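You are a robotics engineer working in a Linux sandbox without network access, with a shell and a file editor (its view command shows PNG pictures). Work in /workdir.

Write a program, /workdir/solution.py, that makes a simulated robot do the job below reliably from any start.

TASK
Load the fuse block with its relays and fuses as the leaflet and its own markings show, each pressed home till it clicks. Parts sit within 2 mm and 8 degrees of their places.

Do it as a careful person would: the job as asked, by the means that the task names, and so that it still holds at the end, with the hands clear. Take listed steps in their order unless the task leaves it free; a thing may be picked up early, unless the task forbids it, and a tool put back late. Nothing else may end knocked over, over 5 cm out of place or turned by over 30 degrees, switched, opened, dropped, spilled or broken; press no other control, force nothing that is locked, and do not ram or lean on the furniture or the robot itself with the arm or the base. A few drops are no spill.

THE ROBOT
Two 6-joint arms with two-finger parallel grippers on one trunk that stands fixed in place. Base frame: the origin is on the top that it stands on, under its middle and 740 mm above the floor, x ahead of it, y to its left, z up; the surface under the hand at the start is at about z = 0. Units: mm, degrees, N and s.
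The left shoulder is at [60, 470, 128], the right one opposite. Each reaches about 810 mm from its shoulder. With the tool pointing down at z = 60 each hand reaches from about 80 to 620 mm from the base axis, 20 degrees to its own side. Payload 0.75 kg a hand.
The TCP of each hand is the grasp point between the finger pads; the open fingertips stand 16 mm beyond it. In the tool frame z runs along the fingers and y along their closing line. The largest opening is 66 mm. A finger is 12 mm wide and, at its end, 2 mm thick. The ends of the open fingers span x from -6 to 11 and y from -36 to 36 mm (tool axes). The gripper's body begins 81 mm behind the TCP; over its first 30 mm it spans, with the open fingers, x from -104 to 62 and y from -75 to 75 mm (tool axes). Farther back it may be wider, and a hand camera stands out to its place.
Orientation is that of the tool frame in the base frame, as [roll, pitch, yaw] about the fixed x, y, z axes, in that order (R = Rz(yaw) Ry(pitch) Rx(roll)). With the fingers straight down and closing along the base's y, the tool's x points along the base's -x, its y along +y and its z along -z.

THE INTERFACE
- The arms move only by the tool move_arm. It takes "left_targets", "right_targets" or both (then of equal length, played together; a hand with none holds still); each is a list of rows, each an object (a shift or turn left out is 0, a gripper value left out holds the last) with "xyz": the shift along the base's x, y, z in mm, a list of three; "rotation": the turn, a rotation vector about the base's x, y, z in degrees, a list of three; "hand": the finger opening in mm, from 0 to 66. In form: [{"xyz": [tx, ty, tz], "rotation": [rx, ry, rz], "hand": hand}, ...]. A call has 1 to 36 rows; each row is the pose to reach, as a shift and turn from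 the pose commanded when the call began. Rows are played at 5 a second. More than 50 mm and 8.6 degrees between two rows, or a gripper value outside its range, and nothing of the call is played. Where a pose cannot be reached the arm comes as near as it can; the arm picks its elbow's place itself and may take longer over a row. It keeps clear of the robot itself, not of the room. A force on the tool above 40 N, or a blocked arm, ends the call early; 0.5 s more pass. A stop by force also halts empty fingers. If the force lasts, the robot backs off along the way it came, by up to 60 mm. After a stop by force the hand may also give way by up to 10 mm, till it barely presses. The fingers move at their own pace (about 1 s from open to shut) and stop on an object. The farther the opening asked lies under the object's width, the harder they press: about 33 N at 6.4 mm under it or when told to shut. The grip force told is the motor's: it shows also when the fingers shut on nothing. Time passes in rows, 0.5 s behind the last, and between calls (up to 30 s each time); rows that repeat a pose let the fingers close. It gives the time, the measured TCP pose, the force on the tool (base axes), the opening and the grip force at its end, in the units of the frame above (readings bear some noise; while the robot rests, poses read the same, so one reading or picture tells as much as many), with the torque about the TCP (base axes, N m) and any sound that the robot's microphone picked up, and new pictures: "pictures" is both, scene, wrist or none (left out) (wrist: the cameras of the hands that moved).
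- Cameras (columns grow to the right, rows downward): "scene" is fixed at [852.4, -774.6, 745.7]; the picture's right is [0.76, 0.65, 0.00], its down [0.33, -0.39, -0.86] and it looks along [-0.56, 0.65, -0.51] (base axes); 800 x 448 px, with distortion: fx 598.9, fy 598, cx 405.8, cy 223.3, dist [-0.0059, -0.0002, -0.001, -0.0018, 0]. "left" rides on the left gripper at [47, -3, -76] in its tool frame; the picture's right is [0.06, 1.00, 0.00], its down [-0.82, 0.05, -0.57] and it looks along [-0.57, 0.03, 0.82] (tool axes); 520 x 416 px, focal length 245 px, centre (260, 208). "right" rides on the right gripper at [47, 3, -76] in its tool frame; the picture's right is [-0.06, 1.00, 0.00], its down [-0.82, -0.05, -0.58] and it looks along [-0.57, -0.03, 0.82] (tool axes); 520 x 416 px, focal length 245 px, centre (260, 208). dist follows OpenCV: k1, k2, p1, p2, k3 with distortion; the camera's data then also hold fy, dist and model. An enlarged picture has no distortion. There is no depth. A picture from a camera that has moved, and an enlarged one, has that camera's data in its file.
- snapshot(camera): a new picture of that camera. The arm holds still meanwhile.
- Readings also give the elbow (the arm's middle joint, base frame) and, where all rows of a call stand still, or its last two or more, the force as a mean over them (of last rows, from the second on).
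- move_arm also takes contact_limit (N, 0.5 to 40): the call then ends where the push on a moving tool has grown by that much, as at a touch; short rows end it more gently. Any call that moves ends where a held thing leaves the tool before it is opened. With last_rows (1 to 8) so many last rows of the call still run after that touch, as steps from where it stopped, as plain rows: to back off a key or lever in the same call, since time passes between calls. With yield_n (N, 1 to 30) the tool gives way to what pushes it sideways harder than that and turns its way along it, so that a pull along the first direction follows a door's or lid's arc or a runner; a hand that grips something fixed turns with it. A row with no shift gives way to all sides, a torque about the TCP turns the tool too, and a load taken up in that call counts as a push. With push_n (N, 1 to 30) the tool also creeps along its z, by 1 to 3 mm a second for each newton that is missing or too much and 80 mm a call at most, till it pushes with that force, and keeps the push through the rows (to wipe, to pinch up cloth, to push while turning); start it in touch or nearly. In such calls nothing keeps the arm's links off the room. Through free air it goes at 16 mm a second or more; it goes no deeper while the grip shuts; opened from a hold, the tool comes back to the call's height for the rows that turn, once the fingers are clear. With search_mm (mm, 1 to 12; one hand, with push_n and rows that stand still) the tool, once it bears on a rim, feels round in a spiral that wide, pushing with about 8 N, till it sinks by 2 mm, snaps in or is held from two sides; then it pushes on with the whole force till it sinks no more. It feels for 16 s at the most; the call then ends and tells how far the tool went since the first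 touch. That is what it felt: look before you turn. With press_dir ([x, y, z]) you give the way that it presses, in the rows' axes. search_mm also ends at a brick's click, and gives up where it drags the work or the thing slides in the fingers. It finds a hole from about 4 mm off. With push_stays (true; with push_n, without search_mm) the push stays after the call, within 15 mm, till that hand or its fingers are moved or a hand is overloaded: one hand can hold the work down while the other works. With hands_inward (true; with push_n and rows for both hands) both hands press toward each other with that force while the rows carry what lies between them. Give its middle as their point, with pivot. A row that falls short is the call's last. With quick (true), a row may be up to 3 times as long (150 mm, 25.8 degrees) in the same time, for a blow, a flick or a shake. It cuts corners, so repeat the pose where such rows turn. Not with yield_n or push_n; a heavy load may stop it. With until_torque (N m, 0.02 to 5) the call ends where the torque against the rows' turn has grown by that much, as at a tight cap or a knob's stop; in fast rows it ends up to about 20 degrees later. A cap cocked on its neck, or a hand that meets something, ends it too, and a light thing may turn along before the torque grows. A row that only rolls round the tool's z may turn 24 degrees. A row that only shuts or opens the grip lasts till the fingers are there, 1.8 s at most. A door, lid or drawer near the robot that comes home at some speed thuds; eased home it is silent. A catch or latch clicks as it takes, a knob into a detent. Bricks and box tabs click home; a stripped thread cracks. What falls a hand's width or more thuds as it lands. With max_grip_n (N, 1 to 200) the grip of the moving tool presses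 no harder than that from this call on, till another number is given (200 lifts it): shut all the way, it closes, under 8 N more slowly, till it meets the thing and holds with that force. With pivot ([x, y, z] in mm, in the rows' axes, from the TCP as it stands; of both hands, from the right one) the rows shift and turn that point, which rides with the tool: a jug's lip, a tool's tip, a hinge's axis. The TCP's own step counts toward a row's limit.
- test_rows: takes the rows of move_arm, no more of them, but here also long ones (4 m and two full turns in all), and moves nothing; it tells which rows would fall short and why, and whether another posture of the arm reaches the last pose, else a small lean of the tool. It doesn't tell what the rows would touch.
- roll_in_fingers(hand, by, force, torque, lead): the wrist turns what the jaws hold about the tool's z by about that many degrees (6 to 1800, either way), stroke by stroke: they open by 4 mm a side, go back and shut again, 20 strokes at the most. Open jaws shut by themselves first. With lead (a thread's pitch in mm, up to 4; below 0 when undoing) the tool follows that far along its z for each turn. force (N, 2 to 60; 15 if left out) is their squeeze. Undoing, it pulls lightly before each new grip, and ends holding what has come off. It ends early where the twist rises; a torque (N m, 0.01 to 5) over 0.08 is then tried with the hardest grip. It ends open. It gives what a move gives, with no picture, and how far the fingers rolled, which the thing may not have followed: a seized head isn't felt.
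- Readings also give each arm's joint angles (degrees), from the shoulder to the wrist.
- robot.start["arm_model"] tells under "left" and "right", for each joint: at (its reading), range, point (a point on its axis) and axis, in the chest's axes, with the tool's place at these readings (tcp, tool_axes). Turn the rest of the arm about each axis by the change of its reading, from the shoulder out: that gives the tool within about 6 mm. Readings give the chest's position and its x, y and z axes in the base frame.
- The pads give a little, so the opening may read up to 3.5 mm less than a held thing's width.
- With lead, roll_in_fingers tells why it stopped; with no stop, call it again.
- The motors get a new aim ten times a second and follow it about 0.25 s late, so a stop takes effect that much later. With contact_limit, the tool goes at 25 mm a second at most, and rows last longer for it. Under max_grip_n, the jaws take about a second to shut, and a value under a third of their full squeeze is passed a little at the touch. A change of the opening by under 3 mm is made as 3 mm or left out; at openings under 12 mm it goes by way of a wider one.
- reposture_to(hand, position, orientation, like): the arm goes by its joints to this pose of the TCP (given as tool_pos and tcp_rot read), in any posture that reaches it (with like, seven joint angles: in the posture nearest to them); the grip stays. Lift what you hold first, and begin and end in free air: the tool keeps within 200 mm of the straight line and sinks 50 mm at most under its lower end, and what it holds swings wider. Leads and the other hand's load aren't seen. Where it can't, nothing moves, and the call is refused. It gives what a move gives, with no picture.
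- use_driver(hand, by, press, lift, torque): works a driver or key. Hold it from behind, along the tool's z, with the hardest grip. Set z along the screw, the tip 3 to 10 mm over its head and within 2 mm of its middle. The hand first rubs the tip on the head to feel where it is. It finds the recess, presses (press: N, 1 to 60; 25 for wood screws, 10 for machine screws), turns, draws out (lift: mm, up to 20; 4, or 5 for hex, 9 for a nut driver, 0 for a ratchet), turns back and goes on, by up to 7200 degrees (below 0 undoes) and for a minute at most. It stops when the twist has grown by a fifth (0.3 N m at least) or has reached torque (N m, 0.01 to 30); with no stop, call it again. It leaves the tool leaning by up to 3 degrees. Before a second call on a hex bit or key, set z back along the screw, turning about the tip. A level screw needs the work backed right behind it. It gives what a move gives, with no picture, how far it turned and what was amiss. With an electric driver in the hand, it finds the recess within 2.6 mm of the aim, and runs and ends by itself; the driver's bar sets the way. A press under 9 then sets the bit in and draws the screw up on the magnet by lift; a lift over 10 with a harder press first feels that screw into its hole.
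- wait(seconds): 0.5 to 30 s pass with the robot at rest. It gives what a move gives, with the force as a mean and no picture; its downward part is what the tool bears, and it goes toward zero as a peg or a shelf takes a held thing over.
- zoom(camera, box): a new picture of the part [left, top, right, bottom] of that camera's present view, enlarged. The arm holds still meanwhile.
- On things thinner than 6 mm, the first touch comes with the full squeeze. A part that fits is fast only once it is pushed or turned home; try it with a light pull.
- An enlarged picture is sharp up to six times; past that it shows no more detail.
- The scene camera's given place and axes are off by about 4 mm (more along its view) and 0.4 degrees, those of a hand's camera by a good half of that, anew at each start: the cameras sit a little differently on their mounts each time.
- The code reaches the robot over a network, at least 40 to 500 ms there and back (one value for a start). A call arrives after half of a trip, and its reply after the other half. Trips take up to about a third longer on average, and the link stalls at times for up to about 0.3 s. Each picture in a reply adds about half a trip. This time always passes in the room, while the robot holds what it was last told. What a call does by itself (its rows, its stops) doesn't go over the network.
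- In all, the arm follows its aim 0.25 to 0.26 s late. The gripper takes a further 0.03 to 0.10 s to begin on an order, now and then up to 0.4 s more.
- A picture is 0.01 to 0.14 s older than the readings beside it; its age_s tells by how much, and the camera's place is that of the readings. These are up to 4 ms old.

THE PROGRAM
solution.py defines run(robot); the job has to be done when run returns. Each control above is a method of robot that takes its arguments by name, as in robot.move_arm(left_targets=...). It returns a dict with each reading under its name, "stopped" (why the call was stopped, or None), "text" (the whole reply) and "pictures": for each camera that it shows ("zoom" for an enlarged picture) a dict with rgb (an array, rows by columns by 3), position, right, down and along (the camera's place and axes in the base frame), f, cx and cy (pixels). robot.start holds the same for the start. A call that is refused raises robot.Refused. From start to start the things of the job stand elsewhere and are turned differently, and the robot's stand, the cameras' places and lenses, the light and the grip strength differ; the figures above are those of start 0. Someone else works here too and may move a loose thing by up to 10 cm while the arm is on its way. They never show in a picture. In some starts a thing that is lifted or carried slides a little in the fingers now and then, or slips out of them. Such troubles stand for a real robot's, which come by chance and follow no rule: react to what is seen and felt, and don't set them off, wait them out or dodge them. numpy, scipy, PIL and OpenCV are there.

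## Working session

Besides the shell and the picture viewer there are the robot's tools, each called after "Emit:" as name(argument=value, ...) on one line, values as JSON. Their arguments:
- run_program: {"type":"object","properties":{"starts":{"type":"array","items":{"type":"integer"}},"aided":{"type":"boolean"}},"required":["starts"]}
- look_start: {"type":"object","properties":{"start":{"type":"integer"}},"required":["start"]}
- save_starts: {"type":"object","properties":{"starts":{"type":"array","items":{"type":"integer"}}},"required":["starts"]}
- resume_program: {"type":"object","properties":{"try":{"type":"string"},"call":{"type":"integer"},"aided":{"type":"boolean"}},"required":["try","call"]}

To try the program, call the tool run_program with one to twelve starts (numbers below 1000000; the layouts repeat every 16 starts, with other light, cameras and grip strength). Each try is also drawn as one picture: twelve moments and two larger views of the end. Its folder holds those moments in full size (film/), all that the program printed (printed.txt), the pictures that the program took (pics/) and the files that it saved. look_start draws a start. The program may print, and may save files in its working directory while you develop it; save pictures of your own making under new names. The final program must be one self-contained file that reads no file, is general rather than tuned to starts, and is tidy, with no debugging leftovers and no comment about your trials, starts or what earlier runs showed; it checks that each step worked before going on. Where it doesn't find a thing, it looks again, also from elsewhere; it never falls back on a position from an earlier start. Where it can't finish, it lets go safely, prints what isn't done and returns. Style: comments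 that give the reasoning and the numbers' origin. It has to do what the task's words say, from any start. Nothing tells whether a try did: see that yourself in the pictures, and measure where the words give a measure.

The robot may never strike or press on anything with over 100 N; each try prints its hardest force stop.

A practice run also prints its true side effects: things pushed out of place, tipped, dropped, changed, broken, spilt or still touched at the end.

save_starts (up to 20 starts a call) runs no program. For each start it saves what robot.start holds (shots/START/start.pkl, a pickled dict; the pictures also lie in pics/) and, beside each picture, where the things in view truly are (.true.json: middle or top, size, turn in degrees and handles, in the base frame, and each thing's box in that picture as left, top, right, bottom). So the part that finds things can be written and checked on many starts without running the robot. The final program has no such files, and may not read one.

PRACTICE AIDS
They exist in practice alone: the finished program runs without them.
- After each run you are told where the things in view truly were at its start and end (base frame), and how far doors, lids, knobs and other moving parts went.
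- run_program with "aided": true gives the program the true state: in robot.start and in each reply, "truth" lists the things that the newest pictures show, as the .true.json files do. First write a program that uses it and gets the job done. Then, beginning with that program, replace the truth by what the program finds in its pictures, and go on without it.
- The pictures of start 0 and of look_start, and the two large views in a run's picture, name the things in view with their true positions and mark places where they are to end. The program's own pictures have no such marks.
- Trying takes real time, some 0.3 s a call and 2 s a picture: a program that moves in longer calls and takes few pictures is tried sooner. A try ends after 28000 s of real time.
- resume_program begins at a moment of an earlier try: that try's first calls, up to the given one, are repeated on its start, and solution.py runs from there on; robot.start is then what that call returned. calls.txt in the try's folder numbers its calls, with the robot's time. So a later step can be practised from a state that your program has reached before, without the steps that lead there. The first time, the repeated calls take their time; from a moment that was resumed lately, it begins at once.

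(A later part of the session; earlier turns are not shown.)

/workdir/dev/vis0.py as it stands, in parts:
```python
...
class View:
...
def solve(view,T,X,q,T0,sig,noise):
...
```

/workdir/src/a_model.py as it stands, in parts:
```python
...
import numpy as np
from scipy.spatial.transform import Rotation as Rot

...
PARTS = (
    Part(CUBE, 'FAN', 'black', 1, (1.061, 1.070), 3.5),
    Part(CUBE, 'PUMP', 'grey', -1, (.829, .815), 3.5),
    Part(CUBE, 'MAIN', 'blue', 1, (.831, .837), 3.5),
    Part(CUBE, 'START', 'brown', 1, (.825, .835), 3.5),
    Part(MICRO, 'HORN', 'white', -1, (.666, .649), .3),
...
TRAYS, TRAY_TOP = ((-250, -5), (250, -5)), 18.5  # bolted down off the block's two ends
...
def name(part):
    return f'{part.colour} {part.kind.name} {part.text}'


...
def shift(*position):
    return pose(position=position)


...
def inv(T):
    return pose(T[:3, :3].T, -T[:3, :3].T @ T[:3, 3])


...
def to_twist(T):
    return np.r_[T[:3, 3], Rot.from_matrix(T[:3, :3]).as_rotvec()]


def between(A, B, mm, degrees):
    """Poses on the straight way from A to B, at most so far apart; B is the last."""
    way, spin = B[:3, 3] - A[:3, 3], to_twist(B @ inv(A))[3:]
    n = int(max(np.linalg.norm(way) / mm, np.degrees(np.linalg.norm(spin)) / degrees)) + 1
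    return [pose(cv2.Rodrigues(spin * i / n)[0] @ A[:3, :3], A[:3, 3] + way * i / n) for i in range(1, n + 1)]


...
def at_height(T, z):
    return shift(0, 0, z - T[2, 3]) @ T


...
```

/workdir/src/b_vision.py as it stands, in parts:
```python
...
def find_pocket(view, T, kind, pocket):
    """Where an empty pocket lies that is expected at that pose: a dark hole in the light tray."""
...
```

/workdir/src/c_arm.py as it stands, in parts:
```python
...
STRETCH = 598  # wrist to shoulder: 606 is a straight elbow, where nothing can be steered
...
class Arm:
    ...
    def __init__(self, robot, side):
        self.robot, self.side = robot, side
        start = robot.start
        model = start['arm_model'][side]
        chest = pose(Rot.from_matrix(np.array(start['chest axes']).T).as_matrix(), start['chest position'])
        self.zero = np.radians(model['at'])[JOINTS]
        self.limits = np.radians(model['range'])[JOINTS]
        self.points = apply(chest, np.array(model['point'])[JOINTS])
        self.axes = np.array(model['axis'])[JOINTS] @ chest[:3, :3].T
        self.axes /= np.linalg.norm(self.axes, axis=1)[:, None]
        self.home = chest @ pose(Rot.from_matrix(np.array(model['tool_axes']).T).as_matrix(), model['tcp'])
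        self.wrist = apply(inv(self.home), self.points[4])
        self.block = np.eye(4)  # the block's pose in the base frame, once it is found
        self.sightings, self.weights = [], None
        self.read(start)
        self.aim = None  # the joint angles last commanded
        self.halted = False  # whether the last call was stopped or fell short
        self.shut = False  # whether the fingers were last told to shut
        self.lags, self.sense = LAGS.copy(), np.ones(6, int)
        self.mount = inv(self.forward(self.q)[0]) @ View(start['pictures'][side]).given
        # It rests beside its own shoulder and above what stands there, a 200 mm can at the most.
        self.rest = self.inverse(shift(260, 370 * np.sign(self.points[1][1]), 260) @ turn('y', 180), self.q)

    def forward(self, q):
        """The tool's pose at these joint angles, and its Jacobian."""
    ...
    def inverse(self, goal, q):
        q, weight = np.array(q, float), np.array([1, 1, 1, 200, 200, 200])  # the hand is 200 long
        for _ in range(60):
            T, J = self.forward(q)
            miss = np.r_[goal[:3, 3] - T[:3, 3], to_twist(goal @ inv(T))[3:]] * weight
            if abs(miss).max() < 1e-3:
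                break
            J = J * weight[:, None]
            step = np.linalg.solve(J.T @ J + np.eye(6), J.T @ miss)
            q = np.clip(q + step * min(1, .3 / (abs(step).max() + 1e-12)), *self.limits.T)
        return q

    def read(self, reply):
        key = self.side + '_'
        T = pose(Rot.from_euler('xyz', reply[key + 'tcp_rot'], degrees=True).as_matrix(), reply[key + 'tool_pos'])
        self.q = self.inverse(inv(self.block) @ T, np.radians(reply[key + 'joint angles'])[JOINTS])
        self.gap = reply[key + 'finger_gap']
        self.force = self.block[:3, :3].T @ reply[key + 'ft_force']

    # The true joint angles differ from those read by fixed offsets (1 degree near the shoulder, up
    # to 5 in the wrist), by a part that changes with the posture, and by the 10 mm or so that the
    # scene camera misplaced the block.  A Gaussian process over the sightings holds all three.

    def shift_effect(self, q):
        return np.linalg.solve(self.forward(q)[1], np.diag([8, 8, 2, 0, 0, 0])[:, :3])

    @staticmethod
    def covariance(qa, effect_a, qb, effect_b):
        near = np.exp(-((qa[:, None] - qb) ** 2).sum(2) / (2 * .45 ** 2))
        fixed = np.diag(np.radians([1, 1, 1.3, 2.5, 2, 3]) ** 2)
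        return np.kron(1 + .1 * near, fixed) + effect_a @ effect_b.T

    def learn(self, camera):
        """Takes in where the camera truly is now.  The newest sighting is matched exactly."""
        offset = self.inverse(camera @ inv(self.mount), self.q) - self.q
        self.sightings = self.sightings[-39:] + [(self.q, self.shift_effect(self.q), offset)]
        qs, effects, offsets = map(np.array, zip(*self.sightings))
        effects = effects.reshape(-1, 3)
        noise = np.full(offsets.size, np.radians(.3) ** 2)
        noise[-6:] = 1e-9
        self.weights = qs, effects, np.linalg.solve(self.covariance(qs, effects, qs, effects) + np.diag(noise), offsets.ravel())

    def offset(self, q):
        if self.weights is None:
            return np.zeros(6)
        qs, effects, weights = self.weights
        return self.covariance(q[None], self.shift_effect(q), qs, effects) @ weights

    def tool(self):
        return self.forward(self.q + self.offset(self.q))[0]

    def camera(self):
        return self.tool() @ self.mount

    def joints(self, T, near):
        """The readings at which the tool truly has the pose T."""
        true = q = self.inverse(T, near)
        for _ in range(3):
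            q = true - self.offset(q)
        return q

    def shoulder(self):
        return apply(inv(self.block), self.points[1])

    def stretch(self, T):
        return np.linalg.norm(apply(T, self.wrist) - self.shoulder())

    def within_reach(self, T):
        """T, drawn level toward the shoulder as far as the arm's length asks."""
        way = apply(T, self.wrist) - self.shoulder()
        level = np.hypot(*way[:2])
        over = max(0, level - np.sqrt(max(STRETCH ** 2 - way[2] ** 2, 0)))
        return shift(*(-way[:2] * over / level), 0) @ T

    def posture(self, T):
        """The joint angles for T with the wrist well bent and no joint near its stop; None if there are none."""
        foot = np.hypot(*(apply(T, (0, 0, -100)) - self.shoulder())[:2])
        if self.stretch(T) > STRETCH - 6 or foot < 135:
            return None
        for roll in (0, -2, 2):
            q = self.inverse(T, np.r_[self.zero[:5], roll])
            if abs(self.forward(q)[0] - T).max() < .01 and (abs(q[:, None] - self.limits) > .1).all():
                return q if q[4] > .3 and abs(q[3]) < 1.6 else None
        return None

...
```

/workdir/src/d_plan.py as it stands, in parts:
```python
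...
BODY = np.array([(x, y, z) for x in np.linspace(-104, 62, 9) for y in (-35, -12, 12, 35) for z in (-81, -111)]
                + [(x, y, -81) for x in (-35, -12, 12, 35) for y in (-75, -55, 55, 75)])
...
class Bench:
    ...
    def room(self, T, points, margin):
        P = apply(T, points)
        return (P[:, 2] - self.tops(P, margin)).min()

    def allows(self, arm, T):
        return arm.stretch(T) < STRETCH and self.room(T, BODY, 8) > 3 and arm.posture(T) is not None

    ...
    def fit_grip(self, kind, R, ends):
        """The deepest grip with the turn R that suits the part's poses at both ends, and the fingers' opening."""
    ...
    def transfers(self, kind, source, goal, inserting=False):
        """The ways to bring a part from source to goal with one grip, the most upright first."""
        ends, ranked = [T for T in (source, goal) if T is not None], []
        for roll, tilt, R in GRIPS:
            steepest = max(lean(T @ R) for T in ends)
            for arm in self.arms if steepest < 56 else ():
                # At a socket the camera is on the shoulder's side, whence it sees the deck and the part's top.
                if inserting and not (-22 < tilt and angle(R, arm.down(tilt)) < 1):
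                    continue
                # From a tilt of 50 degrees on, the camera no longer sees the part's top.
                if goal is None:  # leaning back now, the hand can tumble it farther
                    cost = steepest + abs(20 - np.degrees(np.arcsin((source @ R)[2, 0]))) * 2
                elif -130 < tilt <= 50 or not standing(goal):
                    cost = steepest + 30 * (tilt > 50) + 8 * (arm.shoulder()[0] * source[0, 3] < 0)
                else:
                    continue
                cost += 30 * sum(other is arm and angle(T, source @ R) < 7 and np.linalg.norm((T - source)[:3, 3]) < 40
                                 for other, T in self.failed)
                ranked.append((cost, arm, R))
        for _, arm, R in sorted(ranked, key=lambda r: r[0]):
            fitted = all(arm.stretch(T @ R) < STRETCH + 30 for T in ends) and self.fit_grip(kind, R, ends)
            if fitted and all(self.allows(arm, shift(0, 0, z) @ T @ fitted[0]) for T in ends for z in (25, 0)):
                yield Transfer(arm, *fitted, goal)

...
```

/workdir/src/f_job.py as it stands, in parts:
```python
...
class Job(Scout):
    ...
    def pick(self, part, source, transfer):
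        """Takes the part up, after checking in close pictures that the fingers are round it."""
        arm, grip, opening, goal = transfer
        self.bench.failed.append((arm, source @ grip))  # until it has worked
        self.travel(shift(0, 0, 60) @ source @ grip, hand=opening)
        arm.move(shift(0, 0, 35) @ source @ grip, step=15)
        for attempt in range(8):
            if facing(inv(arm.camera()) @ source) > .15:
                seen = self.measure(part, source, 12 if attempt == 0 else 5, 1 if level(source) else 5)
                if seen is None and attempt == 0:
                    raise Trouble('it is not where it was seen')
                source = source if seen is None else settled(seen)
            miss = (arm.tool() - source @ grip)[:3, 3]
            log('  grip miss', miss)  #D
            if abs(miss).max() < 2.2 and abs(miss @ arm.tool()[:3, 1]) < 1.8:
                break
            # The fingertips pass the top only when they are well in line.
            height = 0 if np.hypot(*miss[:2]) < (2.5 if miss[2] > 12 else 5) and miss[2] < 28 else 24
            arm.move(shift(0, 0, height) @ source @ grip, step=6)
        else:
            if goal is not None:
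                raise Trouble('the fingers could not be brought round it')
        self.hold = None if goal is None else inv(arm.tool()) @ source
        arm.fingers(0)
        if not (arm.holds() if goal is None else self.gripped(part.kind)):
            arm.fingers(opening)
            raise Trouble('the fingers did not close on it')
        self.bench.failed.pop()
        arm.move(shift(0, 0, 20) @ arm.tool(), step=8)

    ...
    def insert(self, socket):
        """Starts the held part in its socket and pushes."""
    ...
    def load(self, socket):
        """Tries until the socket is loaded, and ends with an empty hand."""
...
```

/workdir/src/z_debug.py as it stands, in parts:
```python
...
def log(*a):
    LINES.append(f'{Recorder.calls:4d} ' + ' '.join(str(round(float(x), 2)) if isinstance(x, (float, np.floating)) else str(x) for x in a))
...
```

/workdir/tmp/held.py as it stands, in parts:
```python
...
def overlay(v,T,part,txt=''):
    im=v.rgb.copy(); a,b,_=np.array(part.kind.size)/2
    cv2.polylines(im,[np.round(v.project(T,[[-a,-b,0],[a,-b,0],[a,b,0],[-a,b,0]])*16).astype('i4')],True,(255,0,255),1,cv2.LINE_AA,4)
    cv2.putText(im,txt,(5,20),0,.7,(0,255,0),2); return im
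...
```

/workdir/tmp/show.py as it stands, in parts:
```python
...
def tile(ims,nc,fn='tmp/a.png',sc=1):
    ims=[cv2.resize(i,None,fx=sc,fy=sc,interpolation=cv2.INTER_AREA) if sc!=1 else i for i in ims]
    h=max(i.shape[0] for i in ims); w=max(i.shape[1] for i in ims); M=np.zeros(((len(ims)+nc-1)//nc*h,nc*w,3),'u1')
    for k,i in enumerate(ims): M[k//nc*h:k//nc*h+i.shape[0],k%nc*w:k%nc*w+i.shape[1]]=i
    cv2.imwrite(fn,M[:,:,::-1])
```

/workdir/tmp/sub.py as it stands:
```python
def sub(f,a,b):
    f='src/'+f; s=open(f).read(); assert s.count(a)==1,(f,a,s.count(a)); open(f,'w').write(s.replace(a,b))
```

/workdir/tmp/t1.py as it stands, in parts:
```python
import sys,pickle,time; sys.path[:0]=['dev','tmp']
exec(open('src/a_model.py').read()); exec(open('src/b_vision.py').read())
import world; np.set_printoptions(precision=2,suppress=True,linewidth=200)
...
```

```bash
cd /workdir && cp -r src src_v3 && cat > tmp/e1.py <<'EOF'
exec(open('tmp/sub.py').read())
s=open('src/c_arm.py').read()
a=s.index("    def shift_effect(self, q):"); b=s.index("    def tool(self):")
s=s[:a]+'''    @staticmethod
    def covariance(qa, qb):
        near = np.exp(-((qa[:, None] - qb) ** 2).sum(2) / (2 * .45 ** 2))
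        return np.kron(1 + .1 * near, np.diag(np.radians([1, 1, 1.3, 2.5, 2, 3]) ** 2))

    def learn(self, camera):
        """Takes in where the camera truly is now.  The newest sighting is matched exactly."""
        earlier, spread = self.sightings[-39:], np.array([8, 8, 2, 0, 0, 0])
        for _ in range(3):  # the errors are too large for one linear step
            offset = self.offset(self.q)
            T, J = self.forward(self.q + offset)
            self.sightings = earlier + [(self.q, J, difference(camera @ inv(self.mount), T) + J @ offset + self.misplaced)]
            qs, Js, errors = map(np.array, zip(*self.sightings))
            J, S = block_diag(*Js), np.tile(np.diag(spread), (len(qs), 1))
            noise = np.diag([np.radians(.3) ** 2] * 6 * len(earlier) + [1e-9] * 6)
            weights = np.linalg.solve(J @ (self.covariance(qs, qs) + noise) @ J.T + S @ S.T, errors.ravel())
            misplaced = spread * (S.T @ weights)
            self.block = self.block @ shift(*(self.misplaced - misplaced)[:3])
            self.misplaced, self.weights = misplaced, (qs, J.T @ weights)

    def offset(self, q):
        if self.weights is None:
            return np.zeros(6)
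        qs, weights = self.weights
        return self.covariance(q[None], qs) @ weights

'''+s[b:]
open('src/c_arm.py','w').write(s)
sub('c_arm.py',"self.sightings, self.weights = [], None","self.sightings, self.weights, self.misplaced = [], None, np.zeros(6)")
sub('c_arm.py',"miss = np.r_[goal[:3, 3] - T[:3, 3], to_twist(goal @ inv(T))[3:]] * weight","miss = difference(goal, T) * weight")
sub('a_model.py',"from scipy.spatial","from scipy.linalg import block_diag\nfrom scipy.spatial")
sub('a_model.py','''def between(A, B, mm, degrees):
    """Poses on the straight way from A to B, at most so far apart; B is the last."""
    way, spin = B[:3, 3] - A[:3, 3], to_twist(B @ inv(A))[3:]
''','''def difference(B, A):
    """The shift and the rotation vector that lead from A to B."""
    return np.r_[B[:3, 3] - A[:3, 3], to_twist(B @ inv(A))[3:]]


def between(A, B, mm, degrees):
    """Poses on the straight way from A to B, at most so far apart; B is the last."""
    way, spin = difference(B, A).reshape(2, 3)
''')
sub('c_arm.py',"if self.stretch(T) > STRETCH - 6 or foot < 135:","if self.stretch(T) > STRETCH + 1 or foot < 135:")
sub('d_plan.py',"return arm.stretch(T) < STRETCH and self.room","return arm.stretch(T) < STRETCH - 6 and self.room")
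EOF
python tmp/e1.py; cat tmp/off2.py; python - <<'EOF'
import pickle
st=pickle.load(open('/workdir/shots/0/start.pkl','rb'))
print(st['arm_model']['left'])
EOF
awk '$1>=108 && $1<=200' runs/021_start21/log.txt | cut -c1-150
```

```text
exec(open('tmp/off.py').read().split("if __name__")[0])
def sim(job,tag):
    b=job.bench; t0=time.time(); arm=job.arms[0]; out=[]
    for kind in STEPS:
        waiting=[x for x in SOCKETS if x.part.kind==kind]
        while waiting:
            so=b.next_of(waiting,arm); waiting.remove(so); src=b.loose.pop(so)
            tr=next(b.routes(so,src),None)
            if tr and tr.goal is not None and not in_socket(so,tr.goal): out.append(f'[via {tr.arm.side[0]}{tilt(src@tr.grip)} {tr.goal[:2,3]}]'); tr=next(b.transfers(kind,tr.goal,seat(so),True),None)
            if tr: arm=tr.arm
            out.append(f'{so.part.text}:'+(f'{tr.arm.side[0]}{tilt(tr.grip)}'+('' if abs(tr.opening-kind.size[1]-20)<.1 else f'o{tr.opening-kind.size[1]:.0f}') if tr else 'NONE')); b.done.add(so)
    print(tag,' '.join(out),round(time.time()-t0,1),flush=True)
for x,y,yaw in [(324,-160,-97),(338,-161,-95),(339,-108,-92),(339,-121,-88),(350,-110,-85),(350,-140,-90),(350,-170,-98),(355,-100,-97),(350,-165,-84),(170,-90,-84),(170,-90,-97),(140,40,95),(140,-40,84),(230,-80,-82),(340,150,-90)]:
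    job=setup(5)
    for a in job.arms: a.block=shift(x,y,0)@turn('z',yaw)
    sim(job,(x,y,yaw))
{'at': [52.38, 19.46, 0.0, 63.95, -0.08, 97.26, 52.24], 'range': [[-175.0, 175.0], [-104.0, 70.0], [0.0, 0.0], [2.0, 178.0], [-175.0, 175.0], [-105.0, 126.0], [-175.0, 175.0]], 'point': [[60.0, 470.0, -48.0], [60.0, 470.0, 0.0], [60.0, 470.0, 0.0], [155.3, 346.4, 263.0], [276.6, 189.0, 286.0], [337.2, 110.3, 297.5], [336.6, 111.4, 192.7]], 'axis': [[0.0, 0.0, -1.0], [0.792, 0.6105, 0.0], [0.0, 0.0, 0.0], [0.792, 0.6105, 0.0], [-0.6064, 0.7868, -0.1147], [0.7919, 0.6106, 0.0014], [0.0061, -0.0102, 0.9999]], 'slides': [False, False, False, False, False, False, False], 'tcp': [336.1, 112.3, 97.7], 'tool_axes': [[-1.0, 0.0014, 0.0053], [0.0014, 0.9999, 0.0102], [-0.0053, 0.0102, -0.9999]]}
 108   deck 6 [-0.24  0.2   0.34] [0.   0.08 0.06]
 109   part 0.92 [-92.22  50.17  72.82] [ 0.06 -0.13 -0.12]
 109   result black cube relay FAN clicked True proud -0.48
 110   move miss [-5.38  0.07  1.7 ] [ 0.39 -0.4   1.53 -0.27 -0.58 -0.03] [0 1 0 1 1 1]
 114 == blue cube relay MAIN right lean 12.0 goal [31.  50.  73.3  0.   0.   0. ]
 115   move miss [ 13.98  -8.31 -13.  ] [-0.15  0.34 -2.28 -0.06  1.17 -0.13] [1 1 0 1 1 0]
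 116   move miss [ 2.72  0.04 -8.77] [ 0.02  0.15 -1.86  0.27  0.88 -0.2 ] [0 1 0 0 1 0]
 117   part 0.91 [-223.24   21.2    38.35] [ 0.03  0.27 -0.23]
 117   grip miss [ 0.96 -0.33 28.08]
 119   part 0.92 [-223.79   21.39   38.28] [ 0.13  0.47 -0.15]
 119   grip miss [ 2.28 -0.13 22.19]
 121   part 0.91 [-223.2    21.56   38.74] [ 0.28  0.28 -0.13]
 121   grip miss [ 1.03 -1.72 -4.77]
 123   part 0.91 [-223.35   21.51   38.65] [ 0.39  0.21 -0.14]
 123   grip miss [ 0.92  0.25 -3.16]
 125   part 0.91 [-223.71   21.46   38.67] [ 0.4   0.27 -0.15]
 125   grip miss [ 0.27  0.54 -2.24]
 127   part 0.91 [-223.64   21.49   38.37] [ 0.34  0.27 -0.2 ]
 127   grip miss [-0.69 -1.6   3.43]
 129   part 0.91 [-223.63   21.52   38.64] [ 0.24  0.39 -0.15]
 129   grip miss [0.18 0.37 1.52]
 131   move miss [ 2.05  0.93 -7.01] [ 0.01 -0.42 -0.41  0.48  0.14 -0.3 ] [0 1 0 0 1 1]
 132   move miss [ 16.49  -6.78 -12.36] [ 0.01 -0.08 -1.05  0.2   0.61 -0.07] [0 1 0 0 1 1]
 135   deck 6 [ 0.47 -0.03 -1.86] [-0.65  0.23  0.08]
 136   held 0.91 [0.1  1.15 0.41] [-0.21  0.28  0.01] 
 136   hover [-0.26  0.21 38.77] [-0.88  0.58 -0.23]
 138   deck 4 [-0.73  0.01  0.45] [-0.    0.02  0.04]
 139   held 0.91 [0.09 0.   0.08] [ 0.09 -0.08  0.05] 
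 139   hover [ 0.58 -0.1  16.33] [-0.23 -0.37  0.19]
 141   deck 3 [-0.14 -0.37  0.16] [-0.02  0.05  0.17]
 142   held 0.91 [ 0.05 -0.01  0.05] [-0.   -0.05 -0.01] 
 142   hover [-0.77 -1.12  2.67] [-0.21 -0.32  0.47]
 144   deck 5 [-0.03  0.11 -0.53] [-0.    0.08 -0.17]
 145   held 0.91 [-0.02 -0.   -0.02] [ 0.01  0.   -0.  ] 
 145   hover [-0.04 -0.1   2.79] [ 0.08  0.12 -0.49]
 146   ! stopped in row 1 (right hand): it sank and bears again, or is held from two sides [reset] ['the right tool went since the first touch: [0.0, 
 148   deck 5 [-0.53 -0.36 -0.02] [0.02 0.01 0.05]
 149   held 0.91 [-0.17  0.03 -0.05] [-0.08 -0.51 -0.01] 
 149   no click, tips [-1.56 -0.28 -6.98]
 150   press 8 [-2.27  1.35 11.4 ] [-1.2  -0.57 -0.1 ] 0.54
 151   press 14 [-1.95  1.18 15.8 ] [-1.19 -0.56 -0.31] 0.54
 152   press 19 [-5.17  3.73 17.6 ] [-1.06 -0.86 -0.9 ] 0.41
 153   !  ['heard: snap'] [-9.27  6.97 18.4 ] 26.8
 153   press 23 [-9.27  6.97 18.4 ] [-0.74 -0.84 -4.6 ] 0.13
 157   deck 7 [0.5  0.14 0.35] [ 0.   -0.11 -0.04]
 158   part 0.92 [30.86 49.27 72.41] [0.19 1.38 0.  ]
 158   result blue cube relay MAIN clicked True proud -0.89
 160 == brown cube relay START right lean 20.0 goal [93.  50.  73.3  0.   0.   0. ]
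 162   move miss [13.77 -8.78 -4.52] [-0.14  2.9  -5.81  0.02  2.71  0.04] [1 1 0 0 1 1]
 164   part 0.95 [-222.36   69.89   38.13] [0.1  0.22 0.8 ]
 164   grip miss [ 0.35  0.08 34.59]
 166   part 0.95 [-222.51   70.08   38.03] [-0.05  0.25  0.78]
 166   grip miss [ 0.41  0.55 23.81]
 167   move miss [ 2.45  1.64 -5.62] [ 0.18 -0.29 -0.4   0.19  0.17 -0.16] [0 1 1 1 0 0]
 168   part 0.95 [-222.11   70.5    37.75] [0.06 0.16 0.75]
 168   grip miss [ 2.05  1.21 -5.33]
 169   move miss [-1.58 -1.44  4.72] [-0.2   0.26  0.35  0.07 -0.25 -0.07] [1 0 0 1 1 0]
 170   part 0.95 [-222.59   70.16   37.95] [0.1  0.26 0.76]
 170   grip miss [-1.1  -1.1   4.52]
 172   part 0.95 [-222.08   70.51   38.98] [-0.01  0.29  0.69]
 172   grip miss [-0.17 -1.24 -5.34]
 174   part 0.95 [-222.5    70.34   37.74] [0.17 0.27 0.73]
 174   grip miss [-0.11  0.53  3.8 ]
 176   part 0.95 [-222.2    70.73   38.04] [0.02 0.24 0.74]
 176   grip miss [ 0.13  0.55 -2.36]
 178   part 0.95 [-222.28   70.46   37.63] [0.05 0.15 0.73]
 178   grip miss [ 2.25 -1.72 -3.13]
 179   move miss [-2.14  2.47  4.27] [ 0.04 -0.13  0.94  0.18 -0.02  0.08] [0 0 0 0 0 0]
 179 TROUBLE the fingers could not be brought round it
 181 SEARCH brown cube relay START [-221.71   72.96   41.79]
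 182   move miss [ 17.59  -9.12 -11.35] [ 0.12  0.33 -0.7  -0.18  0.34 -0.15] [0 1 0 1 1 1]
 189 stock brown cube relay START 0.94 [-224.     71.17   40.2 ]
 194 == brown cube relay START right lean 28.0 goal [93.  50.  73.3  0.   0.   0. ]
 199   part 0.95 [-222.42   70.56   38.97] [0.08 0.16 0.77]
 199   grip miss [-1.87  1.48 32.29]
```

```bash
cd /workdir && cat > tmp/e2.py <<'EOF'
exec(open('tmp/sub.py').read())
sub('d_plan.py','''                    cost = steepest + 30 * (tilt > 50) + 8 * (arm.shoulder()[0] * source[0, 3] < 0)
                else:
                    continue
''','''                    cost = steepest ** 2 / 30 + 30 * (tilt > 50) + 8 * (arm.shoulder()[0] * source[0, 3] < 0)
                else:
                    continue
                stretch = max(arm.stretch(T @ R) for T in ends)
                if stretch > STRETCH + 30:
                    continue
                cost += max(stretch - 555, 0) ** 2 / 100  # over its last 40 mm the arm is ever harder to steer
''')
sub('d_plan.py',"fitted = all(arm.stretch(T @ R) < STRETCH + 30 for T in ends) and self.fit_grip(kind, R, ends)\n            if fitted and all(self.allows(arm, shift(0, 0, z) @ T @ fitted[0]) for T in ends for z in (25, 0)):",
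"fitted = self.fit_grip(kind, R, ends)\n            if fitted and all(self.allows(arm, T @ fitted[0]) for T in ends):")
sub('d_plan.py','''        return arm.stretch(T) < STRETCH - 6 and self.room(T, BODY, 8) > 3 and arm.posture(T) is not None
''','''        """Whether the arm can come down to the tool pose T, the last 25 mm straight."""
        return (max(arm.stretch(T), arm.stretch(shift(0, 0, 25) @ T)) < STRETCH - 6 and self.room(T, BODY, 8) > 3
                and all(arm.posture(P) is not None for P in (T, arm.within_reach(at_height(T, max(T[2, 3], 130))))))
''')
sub('f_job.py',"if abs(miss).max() < 2.2 and abs(miss @ arm.tool()[:3, 1]) < 1.8:","if abs(miss).max() < 1.8 + .25 * attempt and abs(miss @ arm.tool()[:3, 1]) < 1.8:")
EOF
python tmp/e2.py; (python tmp/off.py > tmp/o1.txt &  python tmp/off2.py > tmp/o2.txt; wait); cat tmp/o1.txt tmp/o2.txt
```

```text
0 START:r2 MAIN:r0 PUMP:r0 FAN:r0 WIPE:r0 FOG:r0 HORN:r0 50:l0 60:l0 40:l0 20:l0 30:l16 40:l10 20:l6 50:l0 60:l0 30:l0 3.6
1 START:r10 MAIN:r0 PUMP:r0 FAN:r0 WIPE:r0 FOG:r0 HORN:r0 50:l0 60:l0 40:l0 20:l0 30:l8 40:l4 20:l0 50:l0 60:l0 30:l0 3.7
2 START:l22 MAIN:l10 PUMP:l0 FAN:l0 WIPE:l0 FOG:l0 HORN:l0 50:r0 60:r0 40:r0 20:r0 30:r0 40:r0 20:r0 50:r0 60:r0 30:r0 3.6
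3 START:r2 MAIN:r0 PUMP:r0 FAN:r0 WIPE:r0 FOG:r0 HORN:r0 50:l0 60:l0 40:l0 20:l0 30:l18 40:l14 20:l8 50:l2 60:l0 30:l0 3.5
4 START:l24o20 MAIN:l10 PUMP:l0 FAN:l0 WIPE:l2 FOG:l0 HORN:l0 50:r0 60:r0 40:r0 20:r0 30:r0 40:r0 20:r0 50:r0 60:r0 30:r0 3.6
5 FAN:l24o20 PUMP:r36 MAIN:r18 START:r22 WIPE:r24 FOG:l24o20 HORN:l14 50:r0 60:r0 40:r0 20:r0 30:r0 40:r0 20:r0 50:r0 60:r0 30:r0 3.6
6 PUMP:l38 FAN:l22 MAIN:r20 START:r26 WIPE:r26 FOG:l24o20 HORN:l14 50:r0 60:r0 40:r0 20:r0 30:r0 40:r0 20:r0 50:r0 60:r0 30:r0 3.6
7 PUMP:l26 FAN:l14 MAIN:r24o20 START:r32 WIPE:l26 FOG:l16o20 HORN:l8 50:r0 60:r0 40:r0 20:r0 30:r0 40:r0 20:r0 50:r0 60:r0 30:r0 3.3
8 START:l18 MAIN:l4 PUMP:l0 FAN:l0 WIPE:l0 FOG:l0 HORN:l0 50:r0 60:r0 40:r0 20:r0 30:r0 40:r0 20:r0 50:r0 60:r0 30:r0 3.5
9 START:r6 MAIN:r0 PUMP:r0 FAN:r0 WIPE:r0 FOG:r0 HORN:r0 50:l0 60:l0 40:l0 20:l0 30:l12 40:l6 20:l2 50:l0 60:l0 30:l0 3.5
10 START:l26 MAIN:l12 PUMP:l0 FAN:l0 WIPE:l4 FOG:l0 HORN:l0 50:r0 60:r0 40:r0 20:r0 30:r0 40:r0 20:r0 50:r0 60:r-2 30:r0 3.7
11 START:l20 MAIN:l6 PUMP:l0 FAN:l0 WIPE:l0 FOG:l0 HORN:l0 50:r0 60:r0 40:r0 20:r0 30:r2 40:r0 20:r0 50:r0 60:r0 30:r0 3.6
12 START:l22 MAIN:l10 PUMP:l0 FAN:l0 WIPE:l0 FOG:l0 HORN:l0 50:r0 60:r0 40:r0 20:r0 30:r0 40:r0 20:r0 50:r0 60:r0 30:r0 3.6
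13 PUMP:l24o20 FAN:l12 MAIN:r22 START:r30 WIPE:l26 FOG:l16o20 HORN:l6 50:r0 60:r0 40:r0 20:r0 30:r0 40:r0 20:r0 50:r0 60:r0 30:r0 3.4
14 MAIN:l14 PUMP:l2 FAN:l0 START:r24o20 WIPE:l4 FOG:l0 HORN:l0 50:r0 60:r0 40:r0 20:r0 30:r0 40:r0 20:r0 50:r0 60:r-2 30:r-2 3.8
15 START:r10 MAIN:r0 PUMP:r0 FAN:r0 WIPE:r0 FOG:r0 HORN:r0 50:l0 60:l0 40:l0 20:l0 30:l6 40:l0 20:l0 50:l0 60:l0 30:l0 3.5
(324, -160, -97) FAN:l24 PUMP:r34 MAIN:r16 START:r22 FOG:r20 WIPE:r24 HORN:l16 50:r0 60:r0 40:r0 20:r0 30:r0 40:r0 20:r0 50:r0 60:r0 30:r0 3.6
(338, -161, -95) FAN:l26 PUMP:r36 MAIN:r18 START:r24 FOG:r20 WIPE:r24 HORN:l18 50:r0 60:r0 40:r0 20:r0 30:r0 40:r0 20:r0 50:r0 60:r0 30:r0 3.7
(339, -108, -92) PUMP:l26 FAN:l14 MAIN:r28 START:r36 WIPE:l24 FOG:l16 HORN:l6 50:r0 60:r0 40:r0 20:r0 30:r0 40:r0 20:r0 50:r0 60:r0 30:r0 3.6
(339, -121, -88) PUMP:l26 FAN:l14 MAIN:r24 START:r32 WIPE:l26 FOG:l18 HORN:l8 50:r0 60:r0 40:r0 20:r0 30:r0 40:r0 20:r0 50:r0 60:r0 30:r0 3.6
(350, -110, -85) PUMP:l24 FAN:l12 MAIN:r26 [via l0 [-223.   20.]] START:r26 WIPE:l26 FOG:l16 HORN:l6 50:r0 60:r0 40:r0 20:r0 30:r0 40:r0 20:r0 50:r0 60:r0 30:r0 4.4
(350, -140, -90) PUMP:l34 FAN:l20 MAIN:r22 START:r28 WIPE:r28 FOG:l22 HORN:l12 50:r0 60:r0 40:r0 20:r0 30:r0 40:r0 20:r0 50:r0 60:r0 30:r0 3.5
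(350, -170, -98) FAN:r30 MAIN:r18 START:r24 [via l0 [-223.   20.]] PUMP:r18 HORN:r14 FOG:r20 WIPE:r24 50:r0 60:r0 40:r0 20:r0 30:r0 40:r0 20:r0 50:r0 60:r0 30:r0 4.5
(355, -100, -97) PUMP:l30 FAN:l16 MAIN:r32 [via l0 [-223.   20.]] START:r32 WIPE:l26 FOG:l16 HORN:l8 50:r0 60:r0 40:r0 20:r0 30:r2 40:r0 20:r0 50:r0 60:r0 30:r0 3.9
(350, -165, -84) PUMP:l36 FAN:l22 MAIN:r14 START:r22 HORN:r8 FOG:r14 WIPE:r18 50:r0 60:r0 40:r0 20:r0 30:r0 40:r0 20:r0 50:r0 60:r0 30:r0 3.6
(170, -90, -84) MAIN:l16 PUMP:l2 FAN:l0 START:r20 WIPE:l8 FOG:l0 HORN:l0 50:r0 60:r0 40:r0 20:r0 30:r0 40:r0 20:r0 50:r0 60:r-16 30:r0 4.0
(170, -90, -97) MAIN:l18 PUMP:l6 FAN:l0 START:r18 WIPE:l8 FOG:l0 HORN:l0 50:r0 60:r0 40:r0 20:r0 30:r0 40:r0 20:r0 50:r-6 60:r-12 30:r-12 4.2
(140, 40, 95) START:r14 MAIN:r0 PUMP:r0 FAN:r0 WIPE:r0 FOG:r0 HORN:r0 50:l0 60:l0 40:l0 20:l0 30:l2 40:l0 20:l0 50:l0 60:l0 30:l0 3.8
(140, -40, 84) START:r0 MAIN:r0 PUMP:r0 FAN:r0 WIPE:r0 FOG:r0 HORN:r0 50:l0 60:l0 40:l0 20:l0 30:l20 40:l16 20:l10 50:l6 60:l0 30:l0 3.5
(230, -80, -82) MAIN:l18 PUMP:l4 FAN:l0 START:r26 WIPE:l8 FOG:l0 HORN:l0 50:r0 60:r0 40:r0 20:r0 30:r0 40:r0 20:r0 50:r0 60:r0 30:r0 3.7
(340, 150, -90) START:l0 MAIN:l0 PUMP:l0 FAN:l0 WIPE:l0 FOG:l0 HORN:l0 50:r22 60:r18 40:r12 20:r8 30:r24 60:l20 50:l26 20:l8 40:l16 30:l12 3.6
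```

```bash
cd /workdir && cat tmp/held.py | head -30; cat > tmp/pk2.py <<'EOF'
import glob,pickle,sys
exec(''.join(open(f).read() for f in sorted(glob.glob('src/[a-y]_*.py')))+open('src/z_debug.py').read())
BY={name(p):p for p in PARTS}
def view(e):
    p=e['pic']; return View(dict(rgb=cv2.imdecode(p['jpg'],1),f=p['f'],cx=p['cx'],cy=p['cy'],right=[1,0,0],down=[0,1,0],along=[0,0,1],position=[0,0,0]))
rows=[]
for r in sys.argv[1:]:
  for e in pickle.load(open(r+'/log.pkl','rb')):
    if e['kind']=='pocket':
        v=view(e); kind=BY[e['part']].kind
        plan=v.plan(inv(e['camera'])@at_height(e['pocket'],TRAY_TOP),(0,0,0),(34.5,34.5),6,v.rgb)
        LINES.clear(); f=find_pocket(v,inv(e['camera']),kind,e['pocket']); print(e['call'],e['pocket'][:3,3],LINES)
        rows.append(np.hstack([cv2.resize(v.rgb,(520,415)),plan]))
cv2.imwrite('tmp/a.png',np.vstack(rows)[...,::-1])
EOF
python tmp/pk2.py runs/021_start22
```

```text
import pickle,sys,numpy as np,glob
exec(''.join(open(f).read() for f in sorted(glob.glob('src/[a-c]_*.py'))))
np.set_printoptions(precision=2,suppress=True,linewidth=200)
sys.path.insert(0,'tmp'); from show import tile
BY={name(p):p for p in PARTS}
def view(e):
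    p=e['pic']; return View(dict(rgb=cv2.imdecode(p['jpg'],1),f=p['f'],cx=p['cx'],cy=p['cy'],right=[1,0,0],down=[0,1,0],along=[0,0,1],position=[0,0,0]))
def overlay(v,T,part,txt=''):
    im=v.rgb.copy(); a,b,_=np.array(part.kind.size)/2
    cv2.polylines(im,[np.round(v.project(T,[[-a,-b,0],[a,-b,0],[a,b,0],[-a,b,0]])*16).astype('i4')],True,(255,0,255),1,cv2.LINE_AA,4)
    cv2.putText(im,txt,(5,20),0,.7,(0,255,0),2); return im
if __name__=='__main__':
    L=pickle.load(open(sys.argv[1]+'/log.pkl','rb')); want=list(map(int,sys.argv[2:])); ims=[]
    for e in L:
        if e['kind'] in('held','face') and e['call'] in want:
            v=view(e); T=e['seen'] if e['kind']=='face' else inv(e['mount'])@e['new']
            ims.append(overlay(v,T,BY[e['part']],f"{e['call']} {e['share']:.2f}"))
    tile(ims,4,'tmp/a.png',.75)
344 [-223.33  -31.97   40.2 ] ['   0   pocket 0.42 [0.56 4.24]']
348 [-277.    -31.63   40.2 ] ['   0   pocket 0.41 [-1.23  1.66]']
352 [-277.33  -81.3    40.2 ] ['   0   pocket 0.41 [-1.55  4.26]']
```

View /workdir/tmp/a.png

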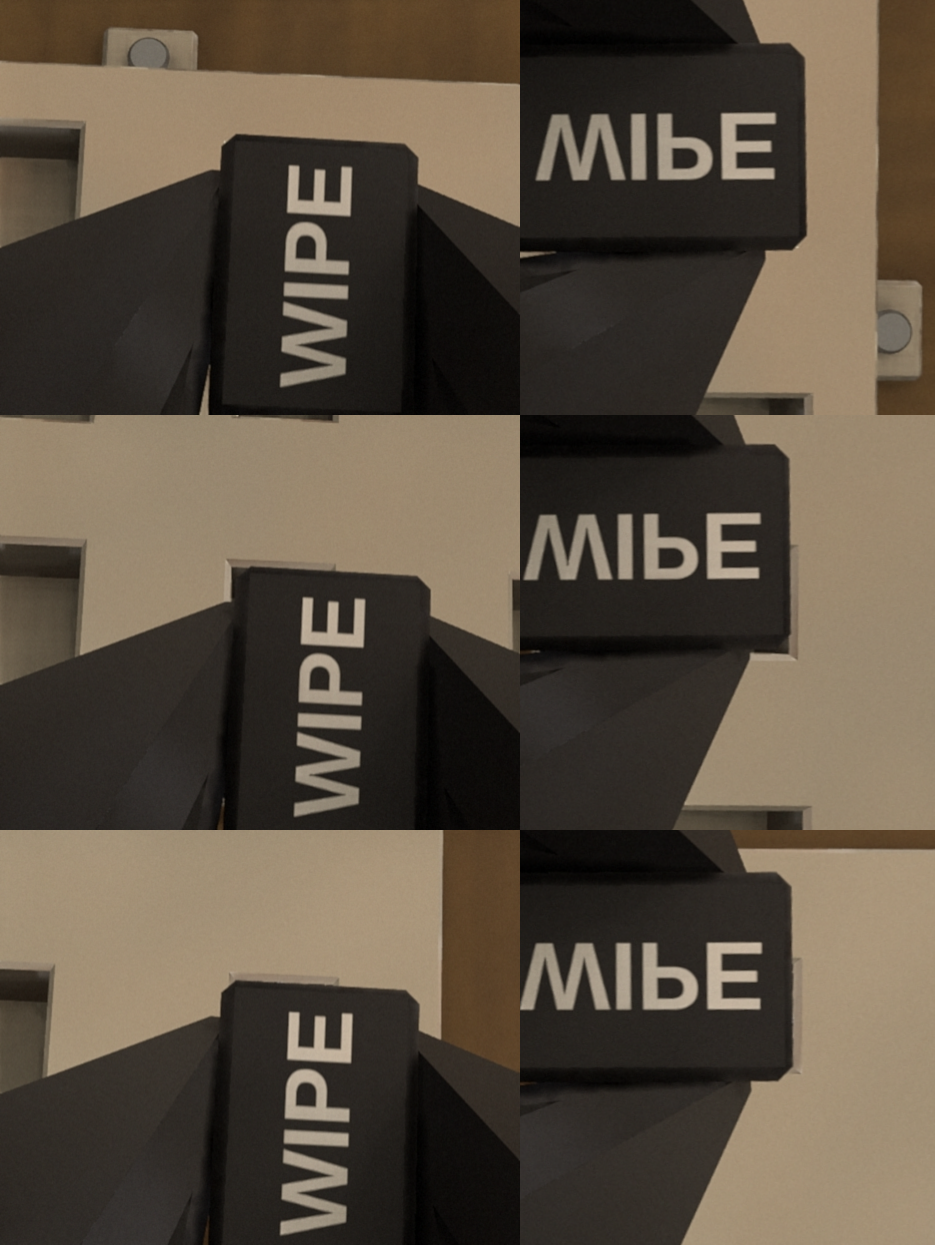

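```bash
cd /workdir && awk '$1>=344 && $1<=492' runs/021_start22/log.txt | cut -c1-330; python - <<'EOF'
import pickle,numpy as np
np.set_printoptions(precision=2,suppress=True)
L=pickle.load(open('/workdir/runs/021_start22/log.pkl','rb'))
B=[e for e in L if e['kind']=='block'][0]['block']; print(B)
for p in ([60,470,128,1],[60,-470,128,1],[0,0,0,1]): print(np.linalg.inv(B)@p)
print(L[0]['r']['arm_model']['left']['point'][:2],L[0]['r']['arm_model']['right']['point'][:2])
EOF
ls runs/021_start22 runs/021_start22/film; ls runs/021_start22/pics | grep scene
```

```text
 344   pocket 0.42 [0.56 4.24]
 344 TROUBLE the pocket was not seen to be empty
 348   pocket 0.41 [-1.23  1.66]
 348 TROUBLE the pocket was not seen to be empty
 352   pocket 0.41 [-1.55  4.26]
 352 TROUBLE the pocket was not seen to be empty
 364 SEARCH black micro relay WIPE [ -61.5  -164.56   39.72]
 385   spots [(0.38797882199287415, array([ -48.64, -160.28,   10.  ])), (0.3600943088531494, array([ -52.93, -160.28,   10.  ])), (0.3554506301879883, array([ -44.36, -163.13,   10.  ])), (0.27890148758888245, array([-262.93,  -84.56,   30.  ])), (0.27202117443084717, array([62.78, 16.87, 50.  ])), (0.24115438759326935, array([
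 390   read at [ -48.64 -160.28   10.  ] 0.87 [ -64.95 -166.47   10.  ] [-126.39    1.15  127.37]
 391   test right hand would fall short: row 2, 3, 4 (row 2: joint 6 at its end (1 is at the shoulder); short by 29.0 mm and 19.0 degrees; another posture of the arm reaches the last pose)
 391 == black micro relay WIPE right lean 20.0 goal None
 397   grip miss [-0.1   0.25 34.73]
 398   grip miss [-0.92  0.21 24.24]
 399   grip miss [-0.15  0.14  0.03]
 402   test right hand would fall short: row 2, 3, 4 (row 2: joint 6 at its end (1 is at the shoulder); short by 287.0 mm and 165.0 degrees; another posture of the arm reaches the last pose)
 407   move miss [ 0.43  2.67 -4.23] [ 0.26 -0.4   0.15 -0.19 -0.22 -0.02] [0 1 1 1 0 0]
 412 SEARCH black micro relay WIPE [-361.04 -169.22   36.18]
 413   move miss [ 78.62  -9.65 -47.83] [-0.32 -0.01 -0.75  0.44  0.87 -0.43] [1 0 1 1 0 0]
 425   spots [(0.4758361279964447, array([-363.89, -164.93,   10.  ])), (0.3076069951057434, array([-362.47, -164.93,   10.  ])), (0.16762636601924896, array([-283.89,  -87.79,   30.  ])), (0.15493467450141907, array([-233.89,  -40.64,   30.  ])), (0.14292101562023163, array([-276.75,  -86.36,   30.  ])), (0.1378159523010254, ar
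 430   read at [-363.89 -164.93   10.  ] 0 [-298.25  -44.75  179.28] [141.02 -33.25 -10.54]
 432   read at [-363.89 -164.93   10.  ] 0 [-434.82  -47.9   180.35] [139.79  42.36  13.64]
 434   read at [-363.89 -164.93   10.  ] 0 [-500.61 -167.9   180.13] [104.24 110.54  34.72]
 436   read at [-363.89 -164.93   10.  ] 0 [-430.73 -284.33  180.61] [ 37.65 160.09  50.58]
 438   read at [-363.89 -164.93   10.  ] 0 [-294.33 -283.4   181.37] [  46.89 -155.91  -49.48]
 440   read at [-363.89 -164.93   10.  ] 0 [-227.37 -162.11  179.22] [ 109.76 -103.47  -33.1 ]
 441   test left hand would fall short: row 2, 3, 4 (row 2: joint 6 at its end (1 is at the shoulder); short by 68.0 mm and 69.0 degrees; another posture of the arm reaches the last pose)
 441 == black micro relay WIPE left lean 20.0 goal None
 447   grip miss [ 0.9  -0.91 35.72]
 448   grip miss [ 0.86  0.14 24.77]
 449   grip miss [0.04 2.22 0.16]
 450   grip miss [-0.1  -0.11 -0.06]
 457   move miss [-1.08  1.24 -6.31] [ 0.11 -0.57 -0.01  0.73 -0.03 -0.31] [0 1 1 1 0 0]
 462 SEARCH black micro relay WIPE [ -60.62 -165.12   38.74]
 483   spots [(0.5179440975189209, array([ -57.76, -159.4 ,   10.  ])), (0.5131245851516724, array([ -54.91, -159.4 ,   10.  ])), (0.4556712210178375, array([ -57.76, -160.83,   10.  ])), (0.2926318049430847, array([62.24, 17.74, 50.  ])), (0.2865476608276367, array([-262.05,  -85.12,   30.  ])), (0.2461654245853424, array([-24.
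 488   read at [ -57.76 -159.4    10.  ] 0 [-123.11  -38.22  178.83] [141.51  33.41  10.59]
 490   read at [ -57.76 -159.4    10.  ] 0.92 [ -49.15 -162.07    7.92] [-70.91  66.7  -68.07]
 492 == red maxi fuse 50 right lean 0.0 goal [50.  -1.  69.3  0.   0.   0. ]
[[  -0.09    1.      0.    337.71]
 [  -1.     -0.09    0.   -160.75]
 [   0.     -0.      1.      0.  ]
 [   0.      0.      0.      1.  ]]
[-604.61 -330.78  128.      1.  ]
[ 331.93 -250.17  128.      1.  ]
[-131.19 -350.25    0.      1.  ]
[[60.0, 470.0, -48.0], [60.0, 470.0, 0.0]] [[60.0, -470.0, -48.0], [60.0, -470.0, 0.0]]
runs/021_start22:
calls.txt
film
film.png
log.pkl
log.txt
pics
printed.txt
solution.py

runs/021_start22/film:
00_0s.png
01_51s.png
02_89s.png
03_151s.png
04_249s.png
05_346s.png
06_538s.png
07_628s.png
08_779s.png
09_966s.png
10_1136s.png
11_1394s.png
000_scene.json
000_scene.png
337_scene.json
337_scene.png
389_scene.json
389_scene.png
393_scene.json
393_scene.png
397_scene.json
397_scene.png
```

```bash
cd /workdir && cat tmp/show.py; cat > tmp/pics.py <<'EOF'
"""pics.py RUN a b [cols] : tiles all kept pictures between calls a and b"""
import sys; sys.path.insert(0,'tmp')
exec(open('tmp/held.py').read().split("if __name__")[0])
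L=pickle.load(open(sys.argv[1]+'/log.pkl','rb')); a,b=int(sys.argv[2]),int(sys.argv[3]); ims=[]
for e in L:
    if 'pic' in e and a<=e['call']<=b:
        v=view(e)
        if e['kind'] in('held','face','orbit') and e['share']>0:
            T=e['seen'] if e['kind']!='held' else inv(e['mount'])@e['new']
            ims.append(overlay(v,T,BY[e['part']],f"{e['kind']} {e['call']} {e['share']:.2f}"))
        else:
            im=v.rgb.copy(); cv2.putText(im,f"{e['kind']} {e['call']}",(5,20),0,.7,(0,255,0),2); ims.append(im)
n=int(sys.argv[4]) if len(sys.argv)>4 else 4
tile(ims,n,'tmp/a.png',2.4/n)
EOF
python tmp/pics.py runs/021_start22 428 491
```

```text
import sys,pickle,cv2,numpy as np
def tile(ims,nc,fn='tmp/a.png',sc=1):
    ims=[cv2.resize(i,None,fx=sc,fy=sc,interpolation=cv2.INTER_AREA) if sc!=1 else i for i in ims]
    h=max(i.shape[0] for i in ims); w=max(i.shape[1] for i in ims); M=np.zeros(((len(ims)+nc-1)//nc*h,nc*w,3),'u1')
    for k,i in enumerate(ims): M[k//nc*h:k//nc*h+i.shape[0],k%nc*w:k%nc*w+i.shape[1]]=i
    cv2.imwrite(fn,M[:,:,::-1])
```

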